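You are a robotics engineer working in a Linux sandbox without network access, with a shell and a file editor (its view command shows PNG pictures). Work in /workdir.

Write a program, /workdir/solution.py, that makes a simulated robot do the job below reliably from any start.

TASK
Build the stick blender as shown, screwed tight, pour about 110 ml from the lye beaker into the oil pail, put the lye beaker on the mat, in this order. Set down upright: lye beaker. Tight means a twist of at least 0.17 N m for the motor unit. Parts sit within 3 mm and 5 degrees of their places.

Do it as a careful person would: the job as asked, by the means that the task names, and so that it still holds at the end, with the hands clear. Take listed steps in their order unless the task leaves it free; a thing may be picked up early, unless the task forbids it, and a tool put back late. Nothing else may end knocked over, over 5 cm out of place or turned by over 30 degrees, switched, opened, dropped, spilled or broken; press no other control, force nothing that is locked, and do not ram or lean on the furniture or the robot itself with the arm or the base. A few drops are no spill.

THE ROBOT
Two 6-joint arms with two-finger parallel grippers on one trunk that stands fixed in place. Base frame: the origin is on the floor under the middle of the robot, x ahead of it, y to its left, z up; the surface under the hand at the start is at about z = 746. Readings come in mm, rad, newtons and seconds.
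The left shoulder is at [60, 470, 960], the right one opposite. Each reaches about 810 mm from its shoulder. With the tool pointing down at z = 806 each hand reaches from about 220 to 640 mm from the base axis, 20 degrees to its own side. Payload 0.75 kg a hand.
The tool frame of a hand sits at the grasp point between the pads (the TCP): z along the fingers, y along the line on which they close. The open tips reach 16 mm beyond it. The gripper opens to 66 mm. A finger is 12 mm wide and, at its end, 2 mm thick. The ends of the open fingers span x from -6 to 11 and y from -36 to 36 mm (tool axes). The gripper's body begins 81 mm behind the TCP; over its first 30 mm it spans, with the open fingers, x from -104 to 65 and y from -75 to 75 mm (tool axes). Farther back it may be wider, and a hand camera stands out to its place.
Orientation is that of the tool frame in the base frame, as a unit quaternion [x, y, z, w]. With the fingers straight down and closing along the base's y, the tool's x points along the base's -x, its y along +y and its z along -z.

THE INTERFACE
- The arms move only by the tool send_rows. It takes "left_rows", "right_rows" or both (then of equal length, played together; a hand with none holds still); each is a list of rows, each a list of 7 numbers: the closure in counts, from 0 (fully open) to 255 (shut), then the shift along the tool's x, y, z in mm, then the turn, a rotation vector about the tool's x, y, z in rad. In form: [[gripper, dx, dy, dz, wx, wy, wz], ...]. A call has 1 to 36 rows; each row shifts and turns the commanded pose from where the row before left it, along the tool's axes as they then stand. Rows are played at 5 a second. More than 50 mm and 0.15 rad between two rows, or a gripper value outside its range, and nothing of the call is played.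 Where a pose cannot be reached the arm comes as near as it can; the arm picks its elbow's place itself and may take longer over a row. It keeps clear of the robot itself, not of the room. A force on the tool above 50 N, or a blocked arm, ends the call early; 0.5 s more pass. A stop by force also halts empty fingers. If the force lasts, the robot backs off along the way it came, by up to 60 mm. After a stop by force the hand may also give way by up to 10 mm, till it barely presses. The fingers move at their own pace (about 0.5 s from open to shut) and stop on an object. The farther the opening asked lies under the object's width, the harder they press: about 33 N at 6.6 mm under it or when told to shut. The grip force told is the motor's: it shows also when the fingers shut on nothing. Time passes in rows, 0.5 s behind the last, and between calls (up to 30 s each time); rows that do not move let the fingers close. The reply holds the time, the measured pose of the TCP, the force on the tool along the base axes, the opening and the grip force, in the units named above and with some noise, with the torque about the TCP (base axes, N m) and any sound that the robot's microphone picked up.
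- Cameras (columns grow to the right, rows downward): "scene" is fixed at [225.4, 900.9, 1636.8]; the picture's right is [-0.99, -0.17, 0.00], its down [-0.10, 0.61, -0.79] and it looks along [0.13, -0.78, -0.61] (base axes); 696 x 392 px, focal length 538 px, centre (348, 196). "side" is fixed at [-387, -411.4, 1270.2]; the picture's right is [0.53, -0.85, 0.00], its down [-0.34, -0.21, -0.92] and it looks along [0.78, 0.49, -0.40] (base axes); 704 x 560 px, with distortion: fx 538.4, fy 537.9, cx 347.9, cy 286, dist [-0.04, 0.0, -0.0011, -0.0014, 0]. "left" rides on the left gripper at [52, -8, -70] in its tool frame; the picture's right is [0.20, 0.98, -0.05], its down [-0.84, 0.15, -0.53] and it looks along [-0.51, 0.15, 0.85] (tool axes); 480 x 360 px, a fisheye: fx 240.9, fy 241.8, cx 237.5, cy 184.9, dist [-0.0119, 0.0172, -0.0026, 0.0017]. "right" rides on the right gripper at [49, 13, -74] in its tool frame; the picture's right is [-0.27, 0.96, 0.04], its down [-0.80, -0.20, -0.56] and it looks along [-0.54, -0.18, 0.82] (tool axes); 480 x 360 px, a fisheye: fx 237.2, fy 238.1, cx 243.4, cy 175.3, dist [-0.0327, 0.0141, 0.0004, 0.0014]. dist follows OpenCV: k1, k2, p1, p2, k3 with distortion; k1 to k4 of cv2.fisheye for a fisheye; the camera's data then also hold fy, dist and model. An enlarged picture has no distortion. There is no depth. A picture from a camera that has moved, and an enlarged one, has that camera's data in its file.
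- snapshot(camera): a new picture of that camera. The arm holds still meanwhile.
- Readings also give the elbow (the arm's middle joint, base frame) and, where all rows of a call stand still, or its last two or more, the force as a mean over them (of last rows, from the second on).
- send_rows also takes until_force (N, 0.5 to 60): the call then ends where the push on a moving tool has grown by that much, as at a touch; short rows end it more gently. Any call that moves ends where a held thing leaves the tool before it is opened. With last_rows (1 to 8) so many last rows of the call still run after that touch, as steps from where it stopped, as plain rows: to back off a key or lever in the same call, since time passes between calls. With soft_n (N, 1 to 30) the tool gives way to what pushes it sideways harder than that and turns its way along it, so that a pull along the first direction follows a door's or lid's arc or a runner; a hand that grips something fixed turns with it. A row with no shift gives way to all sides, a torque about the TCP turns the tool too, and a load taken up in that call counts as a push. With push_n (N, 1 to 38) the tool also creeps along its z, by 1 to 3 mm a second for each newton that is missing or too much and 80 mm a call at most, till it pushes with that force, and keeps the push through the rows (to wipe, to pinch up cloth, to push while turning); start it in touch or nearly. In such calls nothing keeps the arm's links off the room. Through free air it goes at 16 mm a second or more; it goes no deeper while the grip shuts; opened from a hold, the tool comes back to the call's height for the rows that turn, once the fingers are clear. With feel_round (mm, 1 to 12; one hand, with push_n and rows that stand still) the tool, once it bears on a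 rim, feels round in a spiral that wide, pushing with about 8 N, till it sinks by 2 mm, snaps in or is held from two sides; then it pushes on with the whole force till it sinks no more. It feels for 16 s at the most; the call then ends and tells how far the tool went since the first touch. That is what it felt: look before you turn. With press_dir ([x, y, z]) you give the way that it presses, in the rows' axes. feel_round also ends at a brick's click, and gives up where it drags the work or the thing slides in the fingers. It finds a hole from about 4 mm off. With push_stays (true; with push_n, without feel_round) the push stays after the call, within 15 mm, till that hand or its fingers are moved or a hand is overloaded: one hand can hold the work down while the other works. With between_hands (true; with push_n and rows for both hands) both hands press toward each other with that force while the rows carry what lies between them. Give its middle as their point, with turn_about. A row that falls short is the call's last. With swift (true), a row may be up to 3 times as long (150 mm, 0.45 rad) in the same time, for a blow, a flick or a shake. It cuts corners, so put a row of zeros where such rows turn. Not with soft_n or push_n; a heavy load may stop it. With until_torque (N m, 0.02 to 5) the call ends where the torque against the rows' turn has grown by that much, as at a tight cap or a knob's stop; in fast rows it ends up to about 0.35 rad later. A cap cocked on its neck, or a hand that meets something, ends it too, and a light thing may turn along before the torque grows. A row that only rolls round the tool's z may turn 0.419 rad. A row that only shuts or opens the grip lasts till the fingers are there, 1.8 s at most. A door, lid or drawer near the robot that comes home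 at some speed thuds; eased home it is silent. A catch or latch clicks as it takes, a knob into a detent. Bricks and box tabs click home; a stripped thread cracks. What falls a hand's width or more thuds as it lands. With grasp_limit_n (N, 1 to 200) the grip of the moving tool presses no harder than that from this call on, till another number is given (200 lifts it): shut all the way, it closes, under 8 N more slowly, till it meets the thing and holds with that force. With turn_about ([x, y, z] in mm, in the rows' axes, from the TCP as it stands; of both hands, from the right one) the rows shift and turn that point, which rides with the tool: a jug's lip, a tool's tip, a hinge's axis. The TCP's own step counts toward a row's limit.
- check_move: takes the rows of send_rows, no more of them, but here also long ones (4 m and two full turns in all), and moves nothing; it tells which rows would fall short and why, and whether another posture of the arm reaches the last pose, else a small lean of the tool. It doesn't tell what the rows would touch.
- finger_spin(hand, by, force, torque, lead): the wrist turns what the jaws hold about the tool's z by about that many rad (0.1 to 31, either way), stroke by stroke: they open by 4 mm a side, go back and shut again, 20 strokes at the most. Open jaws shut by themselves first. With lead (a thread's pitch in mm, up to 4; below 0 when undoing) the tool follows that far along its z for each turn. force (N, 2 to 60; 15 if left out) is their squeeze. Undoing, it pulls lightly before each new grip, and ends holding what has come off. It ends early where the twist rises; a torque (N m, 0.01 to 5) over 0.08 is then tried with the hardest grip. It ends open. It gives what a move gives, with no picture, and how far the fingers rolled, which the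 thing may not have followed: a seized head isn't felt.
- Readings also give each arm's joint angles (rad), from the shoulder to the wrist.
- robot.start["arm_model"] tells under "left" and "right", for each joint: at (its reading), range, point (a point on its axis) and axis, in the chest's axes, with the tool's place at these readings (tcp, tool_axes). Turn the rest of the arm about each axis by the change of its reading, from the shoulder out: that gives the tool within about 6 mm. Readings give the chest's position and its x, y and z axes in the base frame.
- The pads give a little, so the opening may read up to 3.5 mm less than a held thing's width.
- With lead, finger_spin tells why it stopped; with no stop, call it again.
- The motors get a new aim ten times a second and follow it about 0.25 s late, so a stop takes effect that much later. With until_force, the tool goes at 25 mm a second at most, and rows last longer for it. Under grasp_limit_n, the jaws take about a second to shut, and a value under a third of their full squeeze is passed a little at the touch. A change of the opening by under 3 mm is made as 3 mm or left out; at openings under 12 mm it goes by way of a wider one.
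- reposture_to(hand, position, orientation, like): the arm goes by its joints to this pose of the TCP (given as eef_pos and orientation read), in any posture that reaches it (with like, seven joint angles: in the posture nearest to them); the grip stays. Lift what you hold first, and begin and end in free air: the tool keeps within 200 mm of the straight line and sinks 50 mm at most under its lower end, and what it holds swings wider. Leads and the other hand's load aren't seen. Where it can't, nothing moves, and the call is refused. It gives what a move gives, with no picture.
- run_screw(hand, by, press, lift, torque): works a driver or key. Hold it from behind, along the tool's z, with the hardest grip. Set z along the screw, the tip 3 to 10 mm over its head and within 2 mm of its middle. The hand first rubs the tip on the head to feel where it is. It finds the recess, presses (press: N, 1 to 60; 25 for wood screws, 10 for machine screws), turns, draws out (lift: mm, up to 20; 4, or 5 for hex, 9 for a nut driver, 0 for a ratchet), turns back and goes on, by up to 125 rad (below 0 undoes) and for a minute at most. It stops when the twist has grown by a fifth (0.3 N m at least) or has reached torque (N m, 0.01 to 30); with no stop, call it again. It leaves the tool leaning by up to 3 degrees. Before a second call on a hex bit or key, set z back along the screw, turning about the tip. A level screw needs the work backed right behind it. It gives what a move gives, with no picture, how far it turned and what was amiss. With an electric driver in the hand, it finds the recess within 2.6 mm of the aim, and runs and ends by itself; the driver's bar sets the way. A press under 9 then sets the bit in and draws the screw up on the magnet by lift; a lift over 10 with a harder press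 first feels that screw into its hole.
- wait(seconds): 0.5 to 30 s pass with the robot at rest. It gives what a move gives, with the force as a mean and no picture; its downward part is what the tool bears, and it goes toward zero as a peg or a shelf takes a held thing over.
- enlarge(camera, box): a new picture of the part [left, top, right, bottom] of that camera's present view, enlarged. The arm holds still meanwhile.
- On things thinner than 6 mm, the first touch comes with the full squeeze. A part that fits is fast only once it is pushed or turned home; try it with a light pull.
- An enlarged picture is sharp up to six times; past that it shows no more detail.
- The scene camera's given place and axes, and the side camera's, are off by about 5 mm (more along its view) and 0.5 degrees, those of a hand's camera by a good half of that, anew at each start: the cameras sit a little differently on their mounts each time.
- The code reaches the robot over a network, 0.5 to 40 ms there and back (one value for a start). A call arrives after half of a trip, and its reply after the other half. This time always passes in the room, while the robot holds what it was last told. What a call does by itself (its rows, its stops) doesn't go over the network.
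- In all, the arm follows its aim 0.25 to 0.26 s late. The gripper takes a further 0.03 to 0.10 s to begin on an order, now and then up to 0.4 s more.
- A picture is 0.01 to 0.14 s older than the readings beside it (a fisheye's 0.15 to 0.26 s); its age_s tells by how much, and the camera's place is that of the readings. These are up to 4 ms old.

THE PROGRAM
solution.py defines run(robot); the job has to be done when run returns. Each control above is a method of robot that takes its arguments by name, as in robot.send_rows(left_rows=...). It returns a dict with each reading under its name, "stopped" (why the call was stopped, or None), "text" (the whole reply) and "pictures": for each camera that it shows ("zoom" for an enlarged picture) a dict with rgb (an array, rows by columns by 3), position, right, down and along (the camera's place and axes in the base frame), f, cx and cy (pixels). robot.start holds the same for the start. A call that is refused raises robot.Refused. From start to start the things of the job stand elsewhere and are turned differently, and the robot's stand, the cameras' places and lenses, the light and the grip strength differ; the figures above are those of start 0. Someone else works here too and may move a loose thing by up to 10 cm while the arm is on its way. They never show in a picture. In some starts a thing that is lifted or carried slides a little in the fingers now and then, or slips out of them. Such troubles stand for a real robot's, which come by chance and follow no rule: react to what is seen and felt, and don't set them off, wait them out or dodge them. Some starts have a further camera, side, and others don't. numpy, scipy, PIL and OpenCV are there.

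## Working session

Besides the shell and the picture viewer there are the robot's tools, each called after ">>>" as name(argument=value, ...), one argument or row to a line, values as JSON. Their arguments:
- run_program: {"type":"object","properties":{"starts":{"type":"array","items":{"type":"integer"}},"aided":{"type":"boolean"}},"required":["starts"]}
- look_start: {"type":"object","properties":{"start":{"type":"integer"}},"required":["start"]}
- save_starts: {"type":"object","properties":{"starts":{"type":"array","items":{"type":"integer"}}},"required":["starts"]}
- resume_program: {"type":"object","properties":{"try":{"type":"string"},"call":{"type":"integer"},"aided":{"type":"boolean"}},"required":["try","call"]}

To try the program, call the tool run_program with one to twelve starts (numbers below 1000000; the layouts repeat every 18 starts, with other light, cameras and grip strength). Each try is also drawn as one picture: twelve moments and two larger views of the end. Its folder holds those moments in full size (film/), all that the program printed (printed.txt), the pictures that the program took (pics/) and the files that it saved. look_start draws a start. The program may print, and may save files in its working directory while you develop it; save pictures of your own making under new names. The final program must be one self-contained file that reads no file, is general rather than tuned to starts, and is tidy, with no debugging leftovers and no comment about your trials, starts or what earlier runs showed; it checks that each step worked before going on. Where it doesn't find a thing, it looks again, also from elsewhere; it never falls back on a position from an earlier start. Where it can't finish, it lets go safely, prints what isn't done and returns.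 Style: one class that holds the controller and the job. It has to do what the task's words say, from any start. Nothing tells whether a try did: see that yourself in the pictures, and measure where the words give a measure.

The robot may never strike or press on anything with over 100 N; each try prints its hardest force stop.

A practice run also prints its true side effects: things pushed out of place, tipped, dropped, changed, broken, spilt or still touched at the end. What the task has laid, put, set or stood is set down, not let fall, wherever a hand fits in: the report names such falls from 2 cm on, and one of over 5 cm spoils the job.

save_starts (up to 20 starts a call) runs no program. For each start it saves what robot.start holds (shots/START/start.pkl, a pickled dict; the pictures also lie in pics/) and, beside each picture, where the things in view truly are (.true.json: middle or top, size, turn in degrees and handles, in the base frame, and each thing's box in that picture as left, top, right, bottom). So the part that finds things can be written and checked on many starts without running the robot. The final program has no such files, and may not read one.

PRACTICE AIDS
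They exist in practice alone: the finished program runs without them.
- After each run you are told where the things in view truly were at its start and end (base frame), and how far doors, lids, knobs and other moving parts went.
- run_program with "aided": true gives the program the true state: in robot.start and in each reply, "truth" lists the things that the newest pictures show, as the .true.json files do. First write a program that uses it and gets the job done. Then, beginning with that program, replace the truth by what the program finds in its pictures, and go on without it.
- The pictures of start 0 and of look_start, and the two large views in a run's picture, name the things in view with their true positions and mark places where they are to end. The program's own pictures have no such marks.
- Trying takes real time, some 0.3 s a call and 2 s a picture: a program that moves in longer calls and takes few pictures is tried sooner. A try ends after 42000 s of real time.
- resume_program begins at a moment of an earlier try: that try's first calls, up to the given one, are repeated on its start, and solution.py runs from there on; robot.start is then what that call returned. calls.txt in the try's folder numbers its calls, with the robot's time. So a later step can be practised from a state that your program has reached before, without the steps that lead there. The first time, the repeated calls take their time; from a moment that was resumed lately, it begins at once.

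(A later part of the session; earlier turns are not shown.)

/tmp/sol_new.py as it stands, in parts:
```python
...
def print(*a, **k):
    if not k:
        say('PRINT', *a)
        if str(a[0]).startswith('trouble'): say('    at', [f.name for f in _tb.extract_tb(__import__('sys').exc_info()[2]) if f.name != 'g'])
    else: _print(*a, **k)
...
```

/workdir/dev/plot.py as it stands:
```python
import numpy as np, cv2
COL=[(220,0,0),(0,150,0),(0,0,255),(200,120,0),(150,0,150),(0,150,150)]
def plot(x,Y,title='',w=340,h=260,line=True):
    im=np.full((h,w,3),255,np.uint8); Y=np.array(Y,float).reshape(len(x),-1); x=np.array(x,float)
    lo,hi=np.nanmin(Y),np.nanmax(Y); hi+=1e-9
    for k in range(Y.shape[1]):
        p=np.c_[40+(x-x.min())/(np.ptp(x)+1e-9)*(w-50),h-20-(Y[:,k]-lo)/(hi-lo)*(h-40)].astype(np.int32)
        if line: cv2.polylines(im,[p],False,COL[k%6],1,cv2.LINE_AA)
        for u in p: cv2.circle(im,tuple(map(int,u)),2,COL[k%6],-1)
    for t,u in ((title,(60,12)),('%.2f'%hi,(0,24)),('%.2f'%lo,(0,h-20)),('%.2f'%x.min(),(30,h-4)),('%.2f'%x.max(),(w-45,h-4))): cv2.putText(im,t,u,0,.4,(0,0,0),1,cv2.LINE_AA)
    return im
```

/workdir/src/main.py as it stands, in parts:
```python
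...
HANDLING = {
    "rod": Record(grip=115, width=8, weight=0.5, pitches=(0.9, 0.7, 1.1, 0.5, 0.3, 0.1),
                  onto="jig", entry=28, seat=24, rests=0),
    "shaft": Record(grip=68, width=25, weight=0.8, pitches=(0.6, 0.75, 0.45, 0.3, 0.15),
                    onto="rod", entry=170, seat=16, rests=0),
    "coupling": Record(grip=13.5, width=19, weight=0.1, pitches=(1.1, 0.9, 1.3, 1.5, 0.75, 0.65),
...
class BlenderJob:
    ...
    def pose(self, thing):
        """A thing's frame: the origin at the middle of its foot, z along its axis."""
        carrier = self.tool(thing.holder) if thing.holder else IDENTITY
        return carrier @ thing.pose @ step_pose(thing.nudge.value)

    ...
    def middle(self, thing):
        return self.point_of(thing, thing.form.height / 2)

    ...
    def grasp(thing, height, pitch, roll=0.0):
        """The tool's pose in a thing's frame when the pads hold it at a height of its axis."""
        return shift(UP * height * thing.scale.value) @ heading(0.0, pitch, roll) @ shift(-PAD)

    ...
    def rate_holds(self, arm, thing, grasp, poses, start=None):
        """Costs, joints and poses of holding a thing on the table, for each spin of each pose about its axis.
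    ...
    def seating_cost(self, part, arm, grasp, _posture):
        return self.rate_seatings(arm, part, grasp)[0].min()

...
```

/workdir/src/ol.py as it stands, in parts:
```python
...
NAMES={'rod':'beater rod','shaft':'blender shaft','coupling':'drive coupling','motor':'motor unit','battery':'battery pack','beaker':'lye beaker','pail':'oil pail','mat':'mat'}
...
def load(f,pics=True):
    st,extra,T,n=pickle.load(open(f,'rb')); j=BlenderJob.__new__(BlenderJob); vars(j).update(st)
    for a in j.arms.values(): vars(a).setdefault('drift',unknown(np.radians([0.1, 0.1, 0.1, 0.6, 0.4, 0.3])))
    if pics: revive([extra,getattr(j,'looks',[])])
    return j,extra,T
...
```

```bash
cd /workdir/src && sed -n 1,300p p5_job.py
```

```text
    # ---------------------------------------------------------------------- taking and setting down

    @staticmethod
    def grasp(thing, height, pitch, roll=0.0):
        """The tool's pose in a thing's frame when the pads hold it at a height of its axis."""
        return shift(UP * height * thing.scale.value) @ heading(0.0, pitch, roll) @ shift(-PAD)

    def present_grasp(self, thing):
        return inv(self.pose(thing)) @ self.tool(thing.holder)

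    @staticmethod
    def drawn_back(tools, distance, rise=1.0):
        """Tool poses moved back from a grasp, and upward."""
        return shift(distance * unit(rise * UP - tools[..., :3, Z])) @ tools

    @staticmethod
    def open_gap(thing):
        return min(OPENING, HANDLING[thing.name].width + 24) if thing.name != "shaft" else OPENING

    @staticmethod
    def lifted(thing, tools):
        return shift(UP * (CARRY_HEIGHT if thing.name == "beaker" else LIFT)) @ tools

    def rate_holds(self, arm, thing, grasp, poses, start=None):
        """Costs, joints and poses of holding a thing on the table, for each spin of each pose about its axis.

        The hand's path runs from above down to the thing, and from there back.
        """
        poses = (poses.reshape(-1, 1, 4, 4) @ turn(Z, SPINS)).reshape(-1, 4, 4)
        tools = poses @ grasp
        paths = [self.lifted(thing, tools)] + [self.drawn_back(tools, APPROACH * share) for share in (0, 0.5, 1)]
        costs, q = self.rate_paths(arm, np.stack(paths, 1), start, load=HANDLING[thing.name].weight,
                                   gap=self.open_gap(thing), touching=[thing.name, "mat"],
                                   cargo=None if start is None else (thing, inv(grasp)))
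        return costs + 4 * abs(tools[:, Z, Y]), q, poses

    def choose_grasp(self, thing, rate_goal, pitches=None, margins=MARGINS):
        """The arm, grasp, spin and approach posture that serve best for taking a thing and for what is to follow."""
        handling, best = HANDLING[thing.name], Record(cost=np.inf)
        ways = list(itertools.product((0, np.pi), enumerate(pitches or handling.pitches), self.arms.values()))
        for self.margin in margins:
            for roll, (rank, pitch), arm in ways:
                grasp = self.grasp(thing, handling.grip, pitch, roll)
                costs, q, _ = self.rate_holds(arm, thing, grasp, self.pose(thing))
                costs += 0.1 * rank + 0.5 * roll
                for i in costs.reshape(-1, 6).argmin(1) + np.arange(0, len(SPINS), 6):
                    cost = costs[i] + (rate_goal(arm, grasp, q[i, 0]) if costs[i] < best.cost else 0)
                    if cost < best.cost:
                        best = Record(cost=cost, arm=arm, grasp=grasp, spin=SPINS[i], posture=q[i, -1])
            if best.cost < np.inf:
                break
        return best

    @staticmethod
    def grips(arm, thing):
        return abs(arm.gap + 1.5 - HANDLING[thing.name].width * thing.scale.value[0]) < 4

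    def close_on(self, arm, thing):
        """Shuts the fingers gently on a thing; tells whether they meet it."""
        width = HANDLING[thing.name].width * thing.scale.value[0]
        for gap in (width + 8, width + 2, width - 3, 0):
            if gap < arm.gap - 3:
                self.set_gap(arm, gap, grasp_limit_n=20 if thing.name == "beaker" else 200)
        self.pause()
        return self.grips(arm, thing)

    def let_go(self, arm, gap=OPENING, rise=0.3, around=None):
        """Opens the fingers, centres them around a standing thing if one is given, and draws the hand back."""
        arm.held, arm.load = None, 0.0
        tool = self.tool(arm)
        self.line(arm, tool, NO_FORCE)
        if arm.gap + 10 < gap:
            self.set_gap(arm, arm.gap + 7)
        self.set_gap(arm, gap)
        if around:
            tool = tool @ shift([0, apply(inv(tool), self.middle(around)[None])[0, Y], 0])
            self.settle(arm, tool, within=1.0)
        self.line(arm, self.drawn_back(tool, APPROACH, rise), stride=5)

    def lift(self, arm, thing):
        """Lifts a thing off the table; if it is too heavy that far out, it is first drawn nearer."""
        weight, tool = HANDLING[thing.name].weight, self.tool(arm)
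        for _ in range(10):
            tools = shift(np.array([[0], [10], [20]]) * spoke(SPINS)[:, None]) @ tool
            costs, q = self.rate_paths(arm, tools[:, 1:], bends=np.sign(arm.q[4:5]), load=weight)
            burdens = weight_torques(np.vstack([q[:, 1], arm.q]), weight)[:, 1]
            costs[~(burdens[:-1] < burdens[-1] - 0.08)] = np.inf
            if burdens[-1] < EASY_LIFT + 0.2 or costs.min() == np.inf:
                break
            tool = tools[costs.argmin(), -1]
            self.line(arm, tool, NO_FORCE, stride=5)
        arm.load = weight
        self.line(arm, self.lifted(thing, tool), stride=8)
        if self.tool(arm)[Z, 3] < tool[Z, 3] + LIFT / 2:
            raise RuntimeError(f"the {thing.name} does not come off the table")

    def pick(self, thing, rate_goal, pitches=None):
        """Takes a thing from the table and lifts it. Gives the arm that holds it."""
        for _ in range(5):
            choice = self.choose_grasp(thing, rate_goal, pitches)
            if choice.cost == np.inf:
                break
            arm = choice.arm
            self.park(self.other(arm))
            self.set_gap(arm, self.open_gap(thing))
            self.overlook(arm, thing, self.raised(arm, choice.posture))
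            if not self.still_in_place(arm, thing, 330):
                continue
            self.travel(arm, choice.posture)
            self.settle(arm, self.drawn_back(self.pose(thing) @ turn(Z, choice.spin) @ choice.grasp, APPROACH - 12), within=1.5)
            if not self.still_in_place(arm, thing, 230):
                continue
            pose = self.pose(thing) @ turn(Z, choice.spin)
            self.line(arm, pose @ choice.grasp, stride=8)
            self.settle(arm, pose @ choice.grasp, within=0.8)
            hold = inv(self.tool(arm)) @ pose
            if self.close_on(arm, thing):
                self.put(thing, hold, HELD, arm)
                arm.held = thing
                self.lift(arm, thing)
                return arm
            self.let_go(arm, self.open_gap(thing), rise=1)
        raise RuntimeError(f"the {thing.name} cannot be taken")

    def lower(self, arm, goal, stride=3.0):
        """Lowers the tool to a pose till it is borne up. Gives how far above that pose it has stopped."""
        height = self.tool(arm)[Z, 3] - goal[Z, 3]
        while True:
            height -= max(stride, min(8, height / 5))
            self.line(arm, shift(UP * height) @ goal, NO_FORCE)
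            above = self.tool(arm)[Z, 3] - goal[Z, 3]
            if above - height > 4.5 + max(height, 0) / 30 or height < -12:
                return above

    def free_poses(self, thing):
        """Poses in which a thing could rest at free spots of the table near it."""
        spots = np.column_stack(grid(np.arange(290, 600, 50), np.arange(-400, 520, 50), 0))
        gaps = [distance_to(other.form, apply(inv(self.shape_frame(other)), spots))
                for other in self.things.values() if other is not thing]
        merits = np.minimum(np.min(gaps, 0), 130) - norm(spots - self.middle(thing), axis=1) / 8
        poses = shift(spots[np.argsort(-merits)[:8]]) @ turn(Z, np.arange(8) * 0.75 * np.pi)
        return np.concatenate([poses, poses @ lying_stance(thing.form, thing.scale.value)]) if thing.name == "motor" else poses

    def carry_over(self, arm, thing, poses):
        """Brings a held thing above the handiest of some poses on the table, and gives that pose."""
        grasp, upright = self.present_grasp(thing), thing.name == "beaker"
        for self.margin in MARGINS:
            costs, q, spun = self.rate_holds(arm, thing, grasp, poses, arm.q if upright else None)
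            if costs.min() < np.inf:
                break
        else:
            raise RuntimeError(f"the {thing.name} cannot be set down")
        if upright:
            self.line(arm, self.lifted(thing, spun[costs.argmin()] @ grasp))
        else:
            self.travel(arm, q[costs.argmin(), 0])
        return spun[costs.argmin()]

    def set_down(self, arm, thing, pose):
        goal = pose @ self.present_grasp(thing)
        self.settle(arm, shift(UP * LIFT / 2) @ goal, within=1.5)
        self.lower(arm, goal)
        self.put(thing, pose, STANDING if pose[Z, Z] > 0.5 else LYING)
        self.let_go(arm, self.open_gap(thing), rise=1)

    # ------------------------------------------------------------------------------------- building

    def stack(self):
        """The jig and the parts that are in it."""
        return [name for name in KIT if self.things[name].seated]

    def seat_of(self, part):
        """Where a part's foot goes: over what it goes onto, at its height in the jig."""
        handling = HANDLING[part.name]
        below = self.things[handling.onto]
        return self.point_of(below, below.form.height) * [1, 1, 0] + UP * self.point_of(self.things["jig"], handling.seat)

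    def note_seated(self, part):
        self.put(part, shift(self.seat_of(part)), SEATED)
        part.seated = True

    def rate_seatings(self, arm, part, grasp):
        """Costs and joints of lowering a part into its seat and drawing back, for each spin about its axis."""
        handling = HANDLING[part.name]
        tools = shift(self.seat_of(part)) @ turn(Z, SPINS) @ grasp
        above = (handling.entry - handling.seat) * part.scale.value + 2 * HOVER
        paths = [shift(UP * above * share) @ tools for share in (1, 0.5, 0)] + [self.drawn_back(tools, APPROACH, 0.3)]
        costs, q = self.rate_paths(arm, np.stack(paths, 1), load=handling.weight, gap=self.open_gap(part),
                                   touching=self.stack(), cargo=(part, inv(grasp)))
        if part.name == "motor":  # it is best set on where a long clockwise stroke begins
            strokes = stroke_lengths(costs, q[:, 2])
            costs = costs + 0.15 * (STROKE - strokes) + 3 * (strokes < SHORT_STROKE)
        return costs, q

    def seating_cost(self, part, arm, grasp, _posture):
        return self.rate_seatings(arm, part, grasp)[0].min()

    def prospect(self, part, pose):
        """What it will cost to take a part from a pose and seat it, once those before it are in the jig."""
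        things, self.things = self.things, {name: Record(**vars(thing)) for name, thing in self.things.items()}
        for name in PARTS[:PARTS.index(part.name)]:
            self.note_seated(self.things[name])
        part = self.things[part.name]
        self.put(part, pose, FIXED)
        cost = self.choose_grasp(part, partial(self.seating_cost, part), margins=MARGINS[:1]).cost
        self.things = things
        return cost

    def lay_ready(self, part):
        """Moves a part to a free spot if it could not be mounted from where it is."""
        if self.prospect(part, self.pose(part)) < np.inf:
            return
        poses = np.array([pose for pose in self.free_poses(part) if self.prospect(part, pose) < 3])
        pitches = [sign * pitch for sign in (1, -1) for pitch in HANDLING[part.name].pitches]

        def placing_cost(arm, grasp, _posture):
            return self.rate_holds(arm, part, grasp, poses)[0].min()

        if len(poses) and self.choose_grasp(part, placing_cost, pitches).cost < np.inf:
            arm = self.pick(part, placing_cost, pitches)
            pose = self.carry_over(arm, part, poses)
            self.measure_held(part, [])
            self.set_down(arm, part, pose)
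            self.park(arm)

    def upright_tool(self, part, foot):
        """The tool pose nearest to the present one in which a held part stands upright with its foot at a point."""
        pose = self.pose(part)
        return shift(foot) @ turn(Z, np.arctan2(-pose[X, Y], pose[Y, Y])) @ self.present_grasp(part)

    def set_on(self, arm, part):
        """Carries a held part over its seat, lines it up by sight and lowers it as far as it goes by itself.

        Gives the tool's pose with the part in its seat.
        """
        handling, scale = HANDLING[part.name], part.scale.value[0]
        costs, q = self.rate_seatings(arm, part, self.present_grasp(part))
        if costs.min() == np.inf:
            raise RuntimeError(f"the {part.name} cannot be brought to its seat")
        self.travel(arm, q[costs.argmin(), 0])
        arm.sweep = [*q[costs.argmin(), ::-1], arm.q]
        seat, clear = self.seat_of(part), (handling.entry - handling.seat) * scale
        self.watch(self.other(arm), seat + np.column_stack(grid([-35, 35], [-35, 35], [0, clear, clear + 40])), (0.15, 0.7))
        arm.sweep = []
        self.measure_held(part, self.stack())
        for attempt in range(6):
            self.line(arm, self.upright_tool(part, self.seat_of(part) + UP * (clear + HOVER)), stride=8)
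            self.measure_held(part, self.stack())
            goal = self.upright_tool(part, self.seat_of(part) + (attempt > 1) * 1.2 * spoke(attempt * np.pi / 2))
            self.settle(arm, shift(UP * (clear + 5)) @ goal, place(inv(self.present_grasp(part))))
            self.heard = ""
            felt = self.lower(arm, goal)
            self.measure_held(part, self.stack())
            seen = self.point_of(part, 0) - self.seat_of(part)
            if "snap" in self.heard or norm(seen[:2]) < 3.5 and (felt + seen[Z]) / 2 < handling.rests * scale + 2:
                return goal
        raise RuntimeError(f"the {part.name} does not go into its seat")

    def level_with(self, arm, tools, below=0.0):
        """Tool poses moved to the height at which the tool is, or a little below."""
        return shift(UP * (self.tool(arm)[Z, 3] - tools[..., Z, 3:] - below)) @ tools

    def bear_down(self, arm, tool, force):
        """Presses straight down with a force, keeping to the vertical through a tool pose."""
        self.line(arm, self.level_with(arm, tool, min(force, 1)), -UP * force)
        self.learn(arm, self.path_through(arm, self.level_with(arm, tool)))

    def click_home(self, arm, home):
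        """Presses the tool toward a pose, harder and harder, till a click is heard; tells whether one was."""
        bias = arm.bias.copy()
        for force in PRESSES:
            if "snap" in self.heard or arm.force > FORCE_LIMIT or self.tool(arm)[Z, 3] < home[Z, 3] - 4:
                break
            self.bear_down(arm, home, force)
        self.bear_down(arm, home, force / 2)
        arm.bias = bias
        self.bear_down(arm, home, 0)
        return "snap" in self.heard

    def ways_to_stack(self, arm, tools, gap, rise):
        """For each of some tool poses at the stack, a hand's way there and its cost."""
        paths = np.stack([self.drawn_back(tools, APPROACH * share, rise) for share in (1, 0.5, 0)], 1)
        costs, q = self.rate_paths(arm, paths, gap=gap, touching=self.stack()[1:])
        return [Record(cost=cost, arm=arm, gap=gap, rise=rise, postures=postures, tool=tool)
                for cost, postures, tool in zip(costs, q, tools)]

    def reach(self, way):
        if way.cost == np.inf:
            raise RuntimeError("no hand reaches the stack")
        self.set_gap(way.arm, way.gap)
        self.travel(way.arm, way.postures[0])
        self.settle(way.arm, self.drawn_back(way.tool, APPROACH - 12, way.rise), within=1.5)
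        self.line(way.arm, way.tool, stride=8)
        self.settle(way.arm, way.tool)

    def push_home(self, part):
        """Clicks a part home with the tips of the shut fingers; tells whether it clicked."""
        top = self.point_of(part, part.form.height)
        tools = shift(top + UP * HOVER) @ heading(*grid(SPINS, (1.3, 1.05, 0.8))) @ shift(-FINGERTIP)
        way = cheapest(way for arm in self.arms.values() for way in self.ways_to_stack(arm, tools, 0, 2))
```

```bash
cd /workdir/src && sed -n 301,600p p5_job.py; cat hooks.py x2.py build.sh
```

```text
        self.reach(way)
        home = shift(UP * (self.seat_of(part) - self.point_of(part, 0) - HOVER)) @ way.tool
        self.heard = ""
        self.lower(way.arm, home)
        clicked = self.click_home(way.arm, home)
        self.line(way.arm, self.drawn_back(home, APPROACH, way.rise))
        self.set_gap(way.arm, OPENING)
        return clicked

    def screw(self, arm, stroke, press, helper=None):
        """Presses the gripped motor down and turns it clockwise, in strokes of so many steps, till the twist rises.

        A helper grips the shaft after two strokes. Gives the twist that has been reached.
        """
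        motor = self.things["motor"]
        tool, axis = self.tool(arm), shift(self.seat_of(motor))
        twists, rises = [[] for _ in range(stroke)], [0.0] * STROKE

        def swing(first, last, force=None):
            spins = -SPINS[1] * np.linspace(first, last, 2 * abs(last - first) + 1)[1:]
            self.follow(arm, self.path_through(arm, axis @ turn(Z, spins) @ inv(axis) @ tool), force)

        for strokes, step in (divmod(done, stroke) for done in range(THREAD)):
            if strokes and not step:
                self.bear_down(arm, self.tool(arm), 0)
                self.set_gap(arm, OPENING)
                swing(stroke, 0)
                self.settle(arm, tool, within=0.7)
                if helper and strokes == 2:
                    self.close_on(helper, self.things["shaft"])
                if not self.close_on(arm, motor):
                    raise RuntimeError("the motor is not between the fingers")
            swing(step, step + 1, -UP * press)
            idle = twists[step][:2 if helper else 30 // stroke]  # the twist shows the joints' friction, too
            rises.append(arm.twist - np.median(idle or arm.twist))
            twists[step].append(arm.twist)
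            self.trace(SPINS[1] * (strokes * stroke + step + 1), rises[-1], helper)
            certain = [twist for count in range(1, STROKE + 1) for twist in [np.mean(rises[-count:])]
                       if twist > TIGHT + 4 * TWIST_NOISE / np.sqrt(count)]
            if certain:
                break
        self.bear_down(arm, self.tool(arm), 0)
        return max(certain, default=np.mean(rises[-STROKE:]))

    def plan_tightening(self):
        """The best ways for one hand to turn the seated motor by a short stroke and the other to hold the shaft."""
        motor, shaft, plans = self.things["motor"], self.things["shaft"], []
        for arm in self.arms.values():
            helper = self.other(arm)
            arm.sweep = helper.sweep = [PARKED]
            tools = np.concatenate([self.pose(shaft) @ turn(Z, SPINS) @ self.grasp(shaft, *how)
                                    for how in itertools.product((58, 80), (0.1, 0.3, 0.5), (0, np.pi))])
            tools = np.array([way.tool for way in self.ways_to_stack(helper, tools, HELPING_GAP, 0) if way.cost < 3])
            for how in ((90, -0.05), (100, 0.35), (105, 0.7), (110, 1.05)) if len(tools) else ():
                ways = self.ways_to_stack(arm, self.pose(motor) @ turn(Z, SPINS) @ self.grasp(motor, *how), OPENING, 0.3)
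                q = np.array([way.postures[-1] for way in ways])
                for i in np.flatnonzero(stroke_lengths(np.array([way.cost for way in ways]), q) > SHORT_STROKE)[::2]:
                    arm.sweep = [q[i], q[i - SHORT_STROKE]]
                    holding = cheapest(self.ways_to_stack(helper, tools, HELPING_GAP, 0))
                    plans.append(Record(cost=ways[i].cost + holding.cost, turning=ways[i], holding=holding))
            arm.sweep = helper.sweep = []
        return cheapest(plans)

    def screw_on(self, arm):
        """Screws the gripped motor on with one hand; tells whether it is tight.

        Pressing keeps the shaft from turning along in the jig: harder, if no second hand could hold it.
        """
        self.park(self.other(arm))
        axis = shift(self.seat_of(self.things["motor"]))
        tools = axis @ turn(Z, SPINS) @ inv(axis) @ self.tool(arm)
        costs, q = self.rate_paths(arm, np.stack([tools, self.drawn_back(tools, APPROACH, 0.3)], 1),
                                   bends=np.sign(arm.q[4:5]), gap=OPENING, touching=self.stack())
        costs[0] = 0
        stroke = stroke_lengths(costs, q[:, 0])[0]
        if stroke < SHORT_STROKE:
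            return False
        if self.plan_tightening().cost < np.inf:
            return self.screw(arm, stroke, SCREW_PRESS) > TIGHT + TWIST_NOISE
        return self.screw(arm, stroke, FORCE_LIMIT) > TIGHT - TWIST_NOISE

    def tighten(self):
        """Tightens the motor while the other hand holds the shaft; tells whether it is tight."""
        motor, shaft, plan = self.things["motor"], self.things["shaft"], self.plan_tightening()
        if plan.cost == np.inf:
            return False
        arm, helper = plan.turning.arm, plan.holding.arm
        self.reach(plan.turning)
        self.reach(plan.holding)
        tight = self.close_on(arm, motor) and self.screw(arm, SHORT_STROKE, SCREW_PRESS / 2, helper) > TIGHT
        self.let_go(arm, around=motor)
        self.let_go(helper, HELPING_GAP, rise=0, around=shaft)
        return tight

    def check_seat(self, part):
        """Looks whether a part is in the stack, and whether it is right down in its seat."""
        looks = self.glance(self.middle(part) - UP * 20, part.form.height + 90, self.arms.values())
        offsets = np.column_stack(grid(*[np.arange(-2.0, 3.0)] * 2, np.arange(-1.0, 10.0)))
        scores = self.support(part, self.views(looks, part), self.pose(part), offsets, 0.8, part.clarity / 2)
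        if scores.max() < 0.4 * part.clarity:
            part.seated = part.fast = False
            part.lost = True
            raise RuntimeError(f"the {part.name} is not in its seat")
        part.nudge.value[:3] += offsets[(scores - 0.004 * norm(offsets, axis=1)).argmax()]
        self.refine(looks, self.stack())
        if HANDLING[part.name].rests and (self.point_of(part, 0) - self.seat_of(part))[Z] > 3:
            part.fast = False

    def mount(self, name):
        """Puts a part into its seat and makes it fast."""
        part, clicks = self.things[name], name in ("coupling", "battery")
        if not part.seated:
            for later in PARTS[PARTS.index(name):]:
                self.lay_ready(self.things[later])
            arm = self.pick(part, partial(self.seating_cost, part))
            home = self.set_on(arm, part)
            part.fast = self.click_home(arm, home) if clicks else name != "motor"
            self.note_seated(part)
            arm.held, arm.load = None, 0.0
            if name == "motor":
                part.fast = self.screw_on(arm)
            self.let_go(arm, self.open_gap(part), around=part)
        self.check_seat(part)
        self.park_both()
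        if not part.fast:
            part.fast = self.push_home(part) if clicks else self.tighten()
            self.check_seat(part)
            self.park_both()
        if not part.fast:
            raise RuntimeError(f"the {name} is not fast")

    # -------------------------------------------------------------------------------------- pouring

    def pouring_poses(self, bearing, side, extra, tilts):
        """The beaker's poses as it tilts toward the pail's middle along a bearing.

        The hand points to a side of that bearing, and the lip is an extra height above the lowest one possible.
        """
        pail, beaker = self.things["pail"], SHAPES["beaker"]
        height = np.minimum(LIP_INSET / np.tan(tilts) + RIM_GAP / np.sin(tilts) + pail.form.height,
                            beaker.height * np.cos(tilts) + CARRY_HEIGHT)
        lips = (height + extra)[..., None] * UP + [LIP_INSET - bore("pail", pail.form.height), 0, 0]
        return (shift(place(self.pose(pail))) @ turn(Z, bearing) @ shift(lips) @ turn(Y, tilts)
                @ shift([-beaker.radius, 0, -beaker.height]) @ turn(Z, side))

    def plan_pour(self, arm, grasp, start):
        """The best way to carry the beaker from a posture to the pail, to pour, and to go on to the mat."""
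        beaker = self.things["beaker"]
        ways = np.column_stack(grid(SPINS[::2], np.radians([-110, -90, -70, -50, 50, 70, 90, 110]), (0, 25)))
        tools = self.pouring_poses(*ways.T[..., None], TILTS[::11]) @ grasp
        costs, q = self.rate_paths(arm, tools, start, gap=HANDLING["beaker"].width, cargo=(beaker, inv(grasp)))
        costs += 0.5 * abs(np.cos(ways[:, 1])) + ways[:, 2] / 50
        for i in np.argsort(costs)[:6]:
            if costs[i] < np.inf:
                onward = self.rate_holds(arm, beaker, grasp, self.on_mat(), q[i, -tools.shape[1]])[0].min()
                if onward < np.inf:
                    return Record(cost=costs[i] + onward, way=ways[i], postures=list(q[i]))
        return Record(cost=np.inf)

    def on_mat(self):
        mat = self.things["mat"]
        return shift(self.point_of(mat, mat.form.height))

    def level_in_pail(self):
        pail = self.things["pail"]
        return self.level_in(pail, self.glance(self.middle(pail), 200, self.arms.values()), np.arange(15, 75, 0.1))

    def tilt_beaker(self, arm, way, first, last):
        """Tilts the beaker about its lip, slowly where the lye runs."""
        paces = np.where((beaker_keeps(TILTS) < self.fill + 15) & (last > first), 0.012, 0.04)
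        rows = np.cumsum(TILTS[0] / paces)
        first, last = np.interp([first, last], TILTS, rows)
        tilts = np.interp(np.linspace(first, last, int(abs(last - first)) + 2)[1:], rows, TILTS)
        self.follow(arm, self.path_through(arm, self.pouring_poses(*way, tilts) @ self.present_grasp(arm.held)))

    def pour_lye(self):
        """Tilts the beaker till it can hold no more than should stay in it, and checks the rise in the pail."""
        beaker, pail = self.things["beaker"], self.things["pail"]
        arm = self.pick(beaker, lambda *hold: self.plan_pour(*hold).cost)
        watcher, tilt = self.other(arm), TILTS[0]
        for _ in range(3):
            plan = self.plan_pour(arm, self.present_grasp(beaker), arm.q)
            if plan.cost == np.inf:
                raise RuntimeError("the beaker cannot be brought to the pail")
            self.line(arm, self.pouring_poses(*plan.way, tilt) @ self.present_grasp(beaker))
            arm.sweep = [arm.q, *plan.postures[-9:]]
            self.watch(watcher, self.middle(pail) + 0.8 * pail.form.radius * spoke(SPINS), (0.6, 1.0))
            arm.sweep = []
            if self.still_in_place(watcher, pail, 260):
                break
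            self.park(watcher)
        else:
            raise RuntimeError("the pail does not stay in its place")
        self.measure_held(beaker, ["pail"])
        self.line(arm, self.pouring_poses(*plan.way, tilt) @ self.present_grasp(beaker))
        if self.oil_level is None:
            self.oil_level = self.level_in_pail() - MENISCUS["pail"]
        rest = self.fill - DOSE
        try:
            for _ in range(3):
                last, tilt = tilt, np.interp(-rest, -beaker_keeps(TILTS), TILTS)
                self.tilt_beaker(arm, plan.way, last, tilt)
                self.pause(3)
                poured = volume("pail", self.oil_level, self.level_in_pail())
                self.trace_pour(arm, tilt, poured, self.fill)
                if poured > DOSE - 20:
                    break
                rest -= (DOSE - poured) / 2
        finally:
            self.tilt_beaker(arm, plan.way, np.arccos(self.pose(beaker)[Z, Z]), TILTS[0])
        print(f"poured about {poured:.0f} ml")

    def put_beaker_on_mat(self):
        beaker, mat = self.things["beaker"], self.things["mat"]

        def placing_cost(arm, grasp, posture):
            return self.rate_holds(arm, beaker, grasp, self.on_mat(), posture)[0].min()

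        arm = beaker.holder or self.pick(beaker, placing_cost)
        watcher = self.other(arm)
        for _ in range(3):
            self.park(watcher)
            pose = self.carry_over(arm, beaker, self.on_mat())
            tools = self.drawn_back(pose @ self.present_grasp(beaker), np.array([[0], [APPROACH]]))
            arm.sweep = [arm.q, *self.joints(arm, tools, np.sign(arm.q[4]))]
            self.watch(watcher, self.middle(mat) + 0.7 * mat.form.radius * spoke(SPINS), (0.5, 1.2))
            arm.sweep = []
            if self.still_in_place(watcher, mat, 260):
                break
        self.measure_held(beaker, ["mat"])
        self.set_down(arm, beaker, pose)
        beaker.ground, beaker.clarity = pose[Z, 3], 0.18  # with little in it, it hardly shows
        self.still_in_place(arm, beaker, 260)
        if abs(place(inv(self.pose(mat)) @ self.pose(beaker))[:2]).max() > mat.form.slab[X] - beaker.form.radius:
            raise RuntimeError("the beaker is not on the mat")

    # -------------------------------------------------------------------------------- the whole job

    def put_aside(self, arm, thing):
        """Sets a held thing down at a free spot, or where it is if it has hardly left the table."""
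        pose, top = self.pose(thing), max(self.point_of(self.things[name], SHAPES[name].height)[Z] for name in self.stack())
        foot = self.point_of(thing, 0) - self.point_of(self.things["jig"], 0)
        resting = thing.form.radius * thing.scale.value[0] if pose[Z, Z] < 0.5 else 0.0
        if foot[Z] < resting + 12 and norm(foot[:2]) > 30:
            self.put(thing, shift(UP * (resting - foot[Z])) @ pose, LYING if resting else STANDING)
            self.let_go(arm, self.open_gap(thing), rise=1)
            return
        if norm(foot[:2]) < 30 and foot[Z] < top + HOVER:
            self.line(arm, shift(UP * (top + HOVER - foot[Z])) @ self.tool(arm), stride=8)
        self.park(self.other(arm))
        self.set_down(arm, thing, self.carry_over(arm, thing, self.free_poses(thing)))

    def free_hands(self):
        """Sets down what the hands hold, and notes what has slipped out of them."""
        self.pause()
        for arm in self.arms.values():
            arm.sweep, thing = [], arm.held
            if thing and self.grips(arm, thing):
                self.put_aside(arm, thing)
            elif thing or arm.closure == 255:
                if thing:
                    self.put(thing, self.pose(thing), STANDING)
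                    thing.lost = True
                self.let_go(arm)

    def find_lost(self):
        for thing in list(self.things.values()):
            if thing.lost:
                self.find_again(self.arms["left" if self.middle(thing)[Y] > 0 else "right"], thing)

    def attempt(self, *actions):
        """Runs some actions; tells whether they went through."""
        try:
            for action in actions:
                action()
        except (RuntimeError, self.robot.Refused) as trouble:
            print(f"trouble: {trouble}")
            return False
        return True

    def run(self, first=0):
        steps = [("find the things", self.survey), *((f"mount the {name}", partial(self.mount, name)) for name in PARTS),
                 ("pour the lye", self.pour_lye), ("put the beaker on the mat", self.put_beaker_on_mat)][first:]
        recovery = (self.free_hands, self.find_lost, self.park_both)
        while steps and (self.attempt(steps[0][1]) or any(self.attempt(*recovery, steps[0][1]) for _ in range(5))):
            steps.pop(0)
        if not any(self.attempt(self.free_hands, self.park_both) for _ in range(3)):
            steps.append(("clear the hands", self.park_both))
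        print("not done: " + ", ".join(name for name, _ in steps) if steps else "all done")


def run(robot):
    BlenderJob(robot).run()

# ================================================================ development hooks (not part of the program)
import pickle as _pickle, time as _time, os as _os, io as _io, traceback as _tb
np.set_printoptions(precision=2, suppress=True, linewidth=200)
cv2.setNumThreads(1)
DEV = Record(n=0, pics=0, f=None, t0=_time.time(), truth={}, calls=[], dumps=0)
def say(*a): print(DEV.n, '%4.0fs' % (_time.time() - DEV.t0), *a, file=DEV.f, flush=True)
class _P(_pickle.Pickler):
    def reducer_override(s, o):
        if isinstance(o, Record) and hasattr(o, 'fields'): return Record, (), {k: v for k, v in vars(o).items() if k not in ('colours', 'fields')}
        return NotImplemented
def dump(job, label, *extra):
    DEV.dumps += 1; name = '%03d_%s.pkl' % (DEV.dumps, label); _os.makedirs('st', exist_ok=True)
    _P(open('st/' + name, 'wb')).dump(({k: v for k, v in vars(job).items() if k != 'robot'}, extra, dict(DEV.truth), DEV.n)); return name
_call = BlenderJob.call
def _call2(self, control, **kw):
    r = _call(self, control, **kw); DEV.n += 1
    for t in r.get('truth') or []: DEV.truth[t['name']] = dict(t, n=DEV.n)
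    DEV.calls.append((DEV.n, control, {k: v for k, v in r.items() if k not in ('pictures', 'text')}, {h: (a.q, a.aim) for h, a in self.arms.items()}))
    extra = [l for l in r['text'].split('\n') if not l.startswith(('t:', 'left_', 'right_', 'chest', 'left joints', 'right joints', 'taken', 'stops so far')) and 'times; it has' not in l]
    if r['stopped'] or extra: say('   !!', control, r['stopped'], extra)
    return r
BlenderJob.call = _call2
_look = BlenderJob.look
def _look2(self, *a):
    L = _look(self, *a)
    for l in L: l.file = (_os.getcwd(), DEV.pics); DEV.pics += 1
    return L
BlenderJob.look = _look2
NAMES = {'rod': 'beater rod', 'shaft': 'blender shaft', 'coupling': 'drive coupling', 'motor': 'motor unit', 'battery': 'battery pack', 'beaker': 'lye beaker', 'pail': 'oil pail', 'mat': 'mat'}
def _tr(job, t):
    T = DEV.truth.get(NAMES.get(t.name)); R = job.pose(t)
    s = '%s %s tilt %.1f' % (t.name, job.middle(t).round(1), np.degrees(np.arccos(min(1, R[2, 2]))))
    if T and hasattr(job, 'gauge'):
        c = T.get('centre', T.get('top')); w = np.polyval(job.gauge[0], c[0] + 1j * c[1])
        s += ' | true-est %s tilt %s yaw %s%s' % ((np.array([w.real, w.imag, c[2] - job.gauge[1]]) - job.middle(t)).round(1), T.get('tilt'), T['yaw'], ' OLD' * (T['n'] < DEV.n - 5))
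    return s
def _wrap(name, post=None, pre=None, save=False):
    f = getattr(BlenderJob, name, None)
    if f is None: return
    def g(self, *a, **k):
        if save: d = dump(self, name, *a)
        if pre: say(name, pre(self, *a), d if save else '')
        r = f(self, *a, **k)
        if post:
            s = post(self, r, *a)
            if s: say(' ', name, s, d[:3] if save else '')
        return r
    setattr(BlenderJob, name, g)
def _surveyed(j, r):
    N = [n for n in NAMES if NAMES[n] in DEV.truth]
    if N:
        A = np.array([j.middle(j.things[n])[:2] for n in N]) @ [1, 1j]; B = np.array([DEV.truth[NAMES[n]].get('centre', DEV.truth[NAMES[n]].get('top'))[:2] for n in N]) @ [1, 1j]
        ok = abs(A - B) < 25; j.gauge = np.polyfit(B[ok], A[ok], 1), DEV.truth['oil pail']['foot_top_z'][0]; say('survey errors', abs(np.polyval(j.gauge[0], B) - A).round(1))
    return 'scale %.3f jig %s clarity %s' % (j.kit_scale.value[0], j.middle(j.things['jig'])[:2].round(), np.array([t.clarity for t in j.things.values()]))
_wrap('survey', _surveyed)
_wrap('mount', pre=lambda j, t: '=========== ' + t, save=True)
_wrap('pour_lye', pre=lambda j: '===========', save=True)
_wrap('put_beaker_on_mat', pre=lambda j: '===========', save=True)
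_wrap('free_hands', pre=lambda j: '===========', save=True)
_wrap('push_home', lambda j, r, t: str(r), save=True)
_wrap('carry_over', lambda j, r, a, t, p: '%s %s' % (t.name, place(r).round()), save=True)
_wrap('level_in', lambda j, r, v, *a: '%s %.1f peak %.2f' % (v.name, r, j.profile.max()), save=True)
_wrap('lift', lambda j, r, a, t: 'W %.1f' % weight_torques(a.q, a.load)[1] if weight_torques(a.q, a.load)[1] > 9.5 else None)
_wrap('plan_pour', lambda j, r, a, g, s: a.held and '%.2f %s' % (r.cost, getattr(r, 'way', '')))
_cg = BlenderJob.choose_grasp
def _cg2(j, t, *a, **k):
    c = _cg(j, t, *a, **k)
    if not k: say('  choose_grasp', t.name, 'margin', j.margin, '%s cost %.2f pitch %.2f%s q %s' % (c.arm.name, c.cost, np.arcsin(-c.grasp[2, 2]), 'R' * int(c.grasp[1, 1] < 0), c.posture) if c.cost < 99 else 'NONE')
    return c
BlenderJob.choose_grasp = _cg2
_print = print
def print(*a, **k):
    if not k:
        say('PRINT', *a)
        if str(a[0]).startswith('trouble'): say('    at', [f.name for f in _tb.extract_tb(__import__('sys').exc_info()[2]) if f.name != 'g'])
    else: _print(*a, **k)
def _trace_pour(self, arm, tilt, poured, fill):
    say('  pour tilt %.1f (%.1f) poured %.1f fill %.1f' % (np.degrees(tilt), np.degrees(np.arccos(self.pose(arm.held)[2, 2])), poured, fill), 'pics', DEV.pics, 'true tilt', DEV.truth.get('lye beaker', {}).get('tilt'), [{k: v for k, v in DEV.truth.get(n, {}).items() if k not in ('name', 'centre', 'size', 'yaw', 'tilt', 'foot_top_z', 'top')} for n in ('lye beaker', 'oil pail')])
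BlenderJob.trace_pour = _trace_pour
_wrap('presence', lambda j, r, t, L, u=0: '%s %.2f/%.2f n=%d' % (t.name, r, t.clarity, len(L)) if len(L) < 12 and (not u or r < .7 * t.clarity) else None, save=True)
_wrap('still_in_place', lambda j, r, a, t, w: _tr(j, t) if w < 300 or not r else None)
_wrap('find_again', lambda j, r, a, t: _tr(j, t))
_wrap('find', lambda j, r, t, L, a: None if len(L) > 30 and r else '%s %s' % (t.name, r), save=True)
_wrap('close_on', lambda j, r, a, t: '%s gap %.1f' % (r, a.gap) if not r or t.name == 'beaker' else None)
def _fih(j, r, t, L): DEV.fih = '%.2f n=%d' % (r, len(L))
_wrap('find_in_hand', _fih, save=True)
_wrap('measure_held', lambda j, r, t, *a: '%s pad %s %s %s' % (DEV.fih, apply(j.present_grasp(t), PAD[None])[0].round(1), _tr(j, t), '%03d' % DEV.dumps) + (' foot %s' % (j.point_of(t, 0) - j.seat_of(t)).round(1) if t.name in PARTS else ''))
_wrap('lower', lambda j, r, *a: '%.1f' % r)
_wrap('click_home', lambda j, r, a, g: '%s max F %.0f at %s' % (r, max(c[2][a.name + '_contact_force'][2] for c in DEV.calls[-5:] if c[1] != 'enlarge'), (place(j.tool(a)) - place(g)).round(1)))
_wrap('check_seat', lambda j, r, t: '%.1f %s' % ((j.point_of(t, 0) - j.seat_of(t))[Z], _tr(j, t)), save=True)
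_wrap('screw', lambda j, r, a, *b: '%.2f %s %s' % (r, a.name, b[:2]), save=True)
_wrap('tighten', pre=lambda j: '', save=True)
_settle = BlenderJob.settle
def _settle2(self, arm, goal, *a, **k):
    n = DEV.n; _settle(self, arm, goal, *a, **k)
    if DEV.n - n > 7: say('  settle took', DEV.n - n, step_between(goal, self.tool(arm)), arm.q)
BlenderJob.settle = _settle2
def _trace(self, turned, rise, helper):
    s = ''
    if DEV.truth and (turned < .2 or turned > 5.9 or helper):
        self.look(self.cameras['scene'], self.middle(self.things['motor']), 500); m, h = DEV.truth['motor unit'], DEV.truth['blender shaft']
        s = 'motor %s shaft %s rel %s dz %s tilt %s %s' % (m['yaw'], h['yaw'], (m['yaw'] - h['yaw']) % 360, m['centre'][2] - h['centre'][2], m['tilt'], 'OLD' * (h['n'] < DEV.n))
    print('%.0f %.2f' % (np.degrees(turned), rise), *('%.2f' % a.twist for a in self.arms.values()), s, file=open('screw.txt', 'a'))
BlenderJob.trace = _trace
def run(robot):
    DEV.f = open('log.txt', 'w'); DEV.t0 = _time.time()
    for t in robot.start.get('truth') or []: DEV.truth[t['name']] = dict(t, n=0)
    if robot.start.get('t', 1) > 0:
        job = BlenderJob.__new__(BlenderJob); st, _, DEV.truth, DEV.n = _pickle.load(open(open('/workdir/src/resume.txt').read().strip(), 'rb')); vars(job).update(st, robot=robot)
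    else: job = BlenderJob(robot)
    try: job.run(len(job.things) and 1 + sum(job.things[n].fast for n in PARTS) + (getattr(job, "oil_level", None) is not None))
    except BaseException: say(''.join(_tb.format_exc().splitlines(True)[-9:]))
    finally: dump(job, 'end'); _pickle.dump(DEV.calls, open('calls.pkl', 'wb')); say('end cpu %.0f' % _time.process_time())
_set_on = BlenderJob.set_on
DEV.dropped = set()
def _set_on2(self, arm, part):
    k = int(_os.getcwd().split('start')[-1])
    if part.name not in DEV.dropped and part.name in (PARTS[k % 3], 'motor', 'battery'):
        DEV.dropped.add(part.name); rng = np.random.default_rng(k + len(DEV.dropped))
        q = self.raised(arm, arm.q); q = (q + arm.q) / 2; q[5] += rng.uniform(-.35, .35); self.go(arm, q)
        self.set_gap(arm, arm.gap + 7); self.set_gap(arm, 0)
        raise RuntimeError('DROPPED ' + part.name)
    return _set_on(self, arm, part)
BlenderJob.set_on = _set_on2
BlenderJob.pour_lye = BlenderJob.put_beaker_on_mat = lambda s: None
cd /workdir/src; cat p1_geo.py p2_vis.py p3_ctl.py p4_see.py p5_job.py > main.py; cat main.py hooks.py $1 > ../solution.py
python lint.py
```

```bash
cd /workdir/src && cat ol.py sm.sh lg.sh; ls ../runs | tail -20; for s in 64 65 66 67 68; do echo "== $s"; cat ../runs/040_start$s/printed.txt | head -20; ls ../runs/040_start$s/st | tail -2; done
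```

```text
"""offline helpers"""
import os; os.environ['OMP_NUM_THREADS']=os.environ['OPENBLAS_NUM_THREADS']='1'
import sys,pickle,glob,json,time,functools; sys.path.insert(0,'/workdir/dev')
from PIL import Image
from main import *
from mont import mont
from plot import plot
cv2.setNumThreads(1); np.set_printoptions(precision=2,suppress=True,linewidth=200)
NAMES={'rod':'beater rod','shaft':'blender shaft','coupling':'drive coupling','motor':'motor unit','battery':'battery pack','beaker':'lye beaker','pail':'oil pail','mat':'mat'}
@functools.lru_cache(None)
def zooms(d): return sorted(glob.glob(d+'/pics/*zoom.png'),key=lambda f:int(os.path.basename(f).split('_')[0]))
def pic(l):
    f=zooms(l.file[0])[l.file[1]]; d=json.load(open(f[:-3]+'json')); d['rgb']=np.array(Image.open(f).convert('RGB')); return d
def revive(o,seen=None):
    if isinstance(o,(list,tuple)): [revive(x) for x in o]
    elif isinstance(o,dict): [revive(x) for x in o.values()]
    elif isinstance(o,Record) and hasattr(o,'file') and not hasattr(o,'fields'): vars(o).update(vars(develop(pic(o))))
def load(f,pics=True):
    st,extra,T,n=pickle.load(open(f,'rb')); j=BlenderJob.__new__(BlenderJob); vars(j).update(st)
    for a in j.arms.values(): vars(a).setdefault('drift',unknown(np.radians([0.1, 0.1, 0.1, 0.6, 0.4, 0.3])))
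    if pics: revive([extra,getattr(j,'looks',[])])
    return j,extra,T
def survey_of(s): return load(glob.glob(f'/workdir/runs/02[56]_start{s}/st/*end.pkl')[0])
def draw(j,l,things=None,k=1):
    im=cv2.resize(pic(l)['rgb'],None,fx=k,fy=k)
    for t in (j.things.values() if things is None else things):
        s=j.sight(l,t)
        if s is None: continue
        for u in project(l,apply(inv(j.look_pose(l))@j.shape_frame(t),s.points)): cv2.circle(im,tuple(((u+.5)*k*16-8).astype(int).tolist()),16,(255,0,255),-1,cv2.LINE_AA,4)
    return im
def fitin(im,w=480,h=480):
    k=min(w/im.shape[1],h/im.shape[0]); return cv2.resize(im,None,fx=k,fy=k,interpolation=cv2.INTER_AREA)
def show(ims,cols=4,w=480): mont([fitin(i,w,w) for i in ims],'/workdir/dev/m.png',cols)
def crop(j,l,t,w=200,over=False,pad=1.25):
    seen=inv(j.look_pose(l))@j.shape_frame(t); m=apply(seen,UP[None]*t.form.height/2)[0]; d=unit(m); up=seen[:3,2] if abs(unit(seen[:3,2])@d)<.999 else seen[:3,0]; r=unit(np.cross(d,up)); dn=np.cross(d,r)
    e=np.hypot(t.form.radius,t.form.height/2)*pad; a=np.linspace(-e,e,w); P=m+a[None,:,None]*r+a[:,None,None]*dn
    im=cv2.remap(pic(l)['rgb'],np.ascontiguousarray(project(l,P),np.float32),None,cv2.INTER_CUBIC)
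    s=j.sight(l,t)
    if over and s:
        Y=apply(seen,s.points); Y=Y/(Y@d)[:,None]*norm(m)
        for u in (np.c_[Y@r,Y@dn]/e+1)/2*(w-1): cv2.circle(im,tuple((u*16).astype(int).tolist()),12,(255,0,255),-1,cv2.LINE_AA,4)
    return im
def rings(j,t,L,zs,rf,far=False):
    a=np.linspace(0,2*np.pi,48,endpoint=False); S=0; W=0
    for l in L:
        if not j.sight(l,t): continue
        cam=j.look_pose(l); fr=j.shape_frame(t); seen=inv(cam)@fr; z,b=grid(zs,a); r=rf(z); Q=np.c_[r*np.cos(b),r*np.sin(b),z]; P=apply(seen,Q)
        n=edge_normals(l,P,np.c_[-np.sin(b),np.cos(b),0*b]@seen[:3,:3].T); u=project(l,P); ok=in_frame(l,u)&~hides(t.form,Q,place(inv(seen)))
        S=S+(edge_support(l,u,n,.5)*ok).reshape(len(zs),-1).sum(1); W=W+ok.reshape(len(zs),-1).sum(1)
    return np.convolve(S/(W+20),np.ones(5)/5,'same')
def relook(j,d,n):
    """rebuild the look for picture n, taken in the job's present posture"""
    l=Record(file=(d,n)); p=pic(l); vars(l).update(vars(develop(p))); l.posture=j.posture(); l.slack=np.zeros(6)
    l.camera=min(j.cameras.values(),key=lambda c:norm(place(j.camera_pose(c,c.mount,l.posture))+UP*j.table.value-p['position'])); l.mount=j.mount_of(l.camera.arm,p); return l
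def unroll(j,l,t,zs,rf,angles):
    seen=inv(j.look_pose(l))@j.shape_frame(t); e=place(inv(seen)); z,a=np.meshgrid(zs[::-1],angles+np.arctan2(e[1],e[0]),indexing='ij')
    P=rf(z)[...,None]*spoke(a)+z[...,None]*UP
    return cv2.remap(pic(l)['rgb'],np.ascontiguousarray(project(l,apply(seen,P.reshape(-1,3))).reshape(z.shape+(2,)),np.float32),None,cv2.INTER_CUBIC)
# sm.sh run [starts]: key events
r=$1; shift; S="$@"; [ -z "$S" ] && S=$(ls -d /workdir/runs/${r}_start* | sed 's/.*start//')
for s in $S; do echo "== $s: $(grep -E 'PRINT|click_home|screw |tighten|push_home|pour tilt|level_in|find_again|lift|!!|Error|settle took| at \[' /workdir/runs/${r}_start$s/log.txt | grep -v -E "'heard: snap'\]|poured about|_set_on2.\]|level_in pail|tighten [ 0-9]" | sed -E 's/ +[0-9]+s +/ /; s/ +/ /g; s/\[ /[/g; s/ \| true-est//; s/ yaw.*//; s/ pics [0-9]+//; s/(settle took [0-9]+).*/\1/; s/[0-9]+_[a-z_]+\.pkl//; s/click_home/click/; s/level_in //; s/PRINT //; s/ true tilt.*//; s/!! send_rows None ..(left|right) hand out of reach.*/short/; s/np.int64//; s/ max F//' | cut -c1-${W:-130} | head -${N:-22} | tr '\n' ';')"; done
# lg.sh run start from-pattern [n]
sed -n "/$3/,\$p" /workdir/runs/$1_start$2/log.txt | grep -v -E 'presence|still_in_place' | sed -E 's/ +[0-9]+s +/ /; s/ +/ /g; s/measure_held/mh/; s/ yaw [-0-9.]+//; s/\[ /[/g' | cut -c1-${W:-230} | head -${4:-40}
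037_start43
037_start51
037_start52
037_start53
037_start54
037_start55
037_start56
037_start59
037_start60
037_start62
038_start43
038_start46
039_start43
039_start46
040_start63
040_start64
040_start65
040_start66
040_start67
040_start68
== 64
095_free_hands.pkl
096_end.pkl
== 65
061_free_hands.pkl
062_end.pkl
== 66
062_free_hands.pkl
063_end.pkl
== 67
099_free_hands.pkl
100_end.pkl
== 68
074_free_hands.pkl
075_end.pkl
```

```bash
cd /workdir/src && cat > t1.py <<'E'
from ol import *
for s,n in ((64,'battery'),(67,'battery'),(65,'coupling'),(68,'coupling')):
    j,_,T=load(glob.glob(f'../runs/040_start{s}/st/*end.pkl')[0],False)
    t=j.things[n]; P=j.pose(t); print(s,n,j.middle(t),'axis',P[:3,2],{k:v for k,v in T[NAMES[n]].items() if k in('centre','tilt','yaw','size')},'jig',j.middle(j.things['jig'])[:2])
    j.margin=-3
    for roll in (0,np.pi):
      for arm in j.arms.values():
        row=[]
        for p in np.arange(-0.4,1.45,0.2):
            g=j.grasp(t,HANDLING[n].grip,p,roll); c,q,_=j.rate_holds(arm,t,g,P); row.append('%4.1f/%4.1f'%(min(c.min(),99),min(99,j.seating_cost(t,arm,g,None))))
        print('  ',arm.name[0],int(roll),' '.join(row).replace('99.0','  - '))
E
python t1.py
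```

```text
64 battery [482.65 150.76  25.45] axis [ 0.78 -0.63  0.  ] {'centre': [482.0, 149.0, 774.0], 'size': [51.0, 51.0, 45.0], 'yaw': -129.0, 'tilt': 90} jig [436.67  39.28]
   l 0  0.4/ 0.3  0.3/ 0.2  0.4/ 0.2  1.1/ 0.1   - / 0.1   - / 0.1   - / 0.1   - / 0.1   - / 0.1   - /  - 
   r 0   - / 0.3   - / 0.2   - / 0.2   - / 0.1   - / 0.1   - / 0.1   - / 0.1   - /  -    - /  -    - /  - 
   l 3  1.3/ 0.2  1.7/ 0.2  1.9/ 0.1   - / 0.1   - / 0.1   - / 0.1   - / 0.1   - / 0.1   - / 0.2   - /  - 
   r 3   - / 0.2   - / 0.2   - / 0.1   - / 0.1   - / 0.1   - / 0.1   - / 0.1   - / 0.7   - /  -    - /  - 
67 battery [234.62  39.76  25.89] axis [-0.99 -0.11  0.  ] {'centre': [237.0, 39.0, 763.0], 'size': [52.0, 52.0, 46.0], 'yaw': 97.0, 'tilt': 90} jig [432.77  31.4 ]
   l 0  0.2/ 0.3  0.3/ 0.2  0.7/ 0.2   - / 0.1   - / 0.1   - / 0.1   - / 0.1   - / 0.1   - / 0.1   - /  - 
   r 0  0.6/ 0.3  0.4/ 0.2  0.7/ 0.2   - / 0.1   - / 0.1   - / 0.1   - / 0.1   - / 0.2   - /  -    - /  - 
   l 3  0.5/ 0.2   - / 0.2   - / 0.1   - / 0.1   - / 0.1   - / 0.1   - / 0.1   - / 0.1   - / 0.2   - /  - 
   r 3  1.0/ 0.2   - / 0.2   - / 0.1   - / 0.1   - / 0.1   - / 0.1   - / 0.1   - / 0.3   - /  -    - /  - 
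65 coupling [374.53 121.98   9.55] axis [ 0.9  -0.43  0.  ] {'centre': [373.0, 123.0, 753.0], 'size': [20.0, 20.0, 20.0], 'yaw': -118.0, 'tilt': 90} jig [508.47 139.21]
   l 0   - / 0.5   - / 0.2   - / 0.2   - / 0.1  1.8/ 0.1   - / 0.1   - / 0.1   - / 0.1   - / 0.1   - / 0.1
   r 0   - /  -    - / 0.5   - / 0.4   - / 0.4   - / 0.6   - / 0.9   - /  -    - /  -    - /  -    - /  - 
   l 3  1.6/ 0.6   - / 0.2   - / 0.1   - / 0.1   - / 0.1   - / 0.1   - / 0.1   - / 0.1   - / 0.1   - / 0.1
   r 3   - /  -    - / 0.8   - / 0.3   - / 0.4   - / 0.5   - / 1.3   - /  -    - /  -    - /  -    - /  - 
68 coupling [434.97 349.42   9.04] axis [ 0.21 -0.98  0.  ] {'centre': [440.0, 349.0, 756.0], 'size': [19.0, 19.0, 19.0], 'yaw': -169.0, 'tilt': 90} jig [454.2  243.67]
   l 0  0.5/ 1.1  0.9/ 0.3   - / 0.2   - / 0.1   - / 0.1   - / 0.1   - / 0.1   - / 0.1   - / 0.1   - / 0.1
   r 0   - /  -    - /  -    - /  -    - /  -    - /  -    - /  -    - /  -    - /  -    - /  -    - /  - 
   l 3  0.4/  -   0.4/ 0.2  0.4/ 0.1   - / 0.1   - / 0.1   - / 0.1   - / 0.1   - / 0.1   - / 0.1   - / 0.1
   r 3   - /  -    - /  -    - /  -    - /  -    - /  -    - /  -    - /  -    - /  -    - /  -    - /  - 
```

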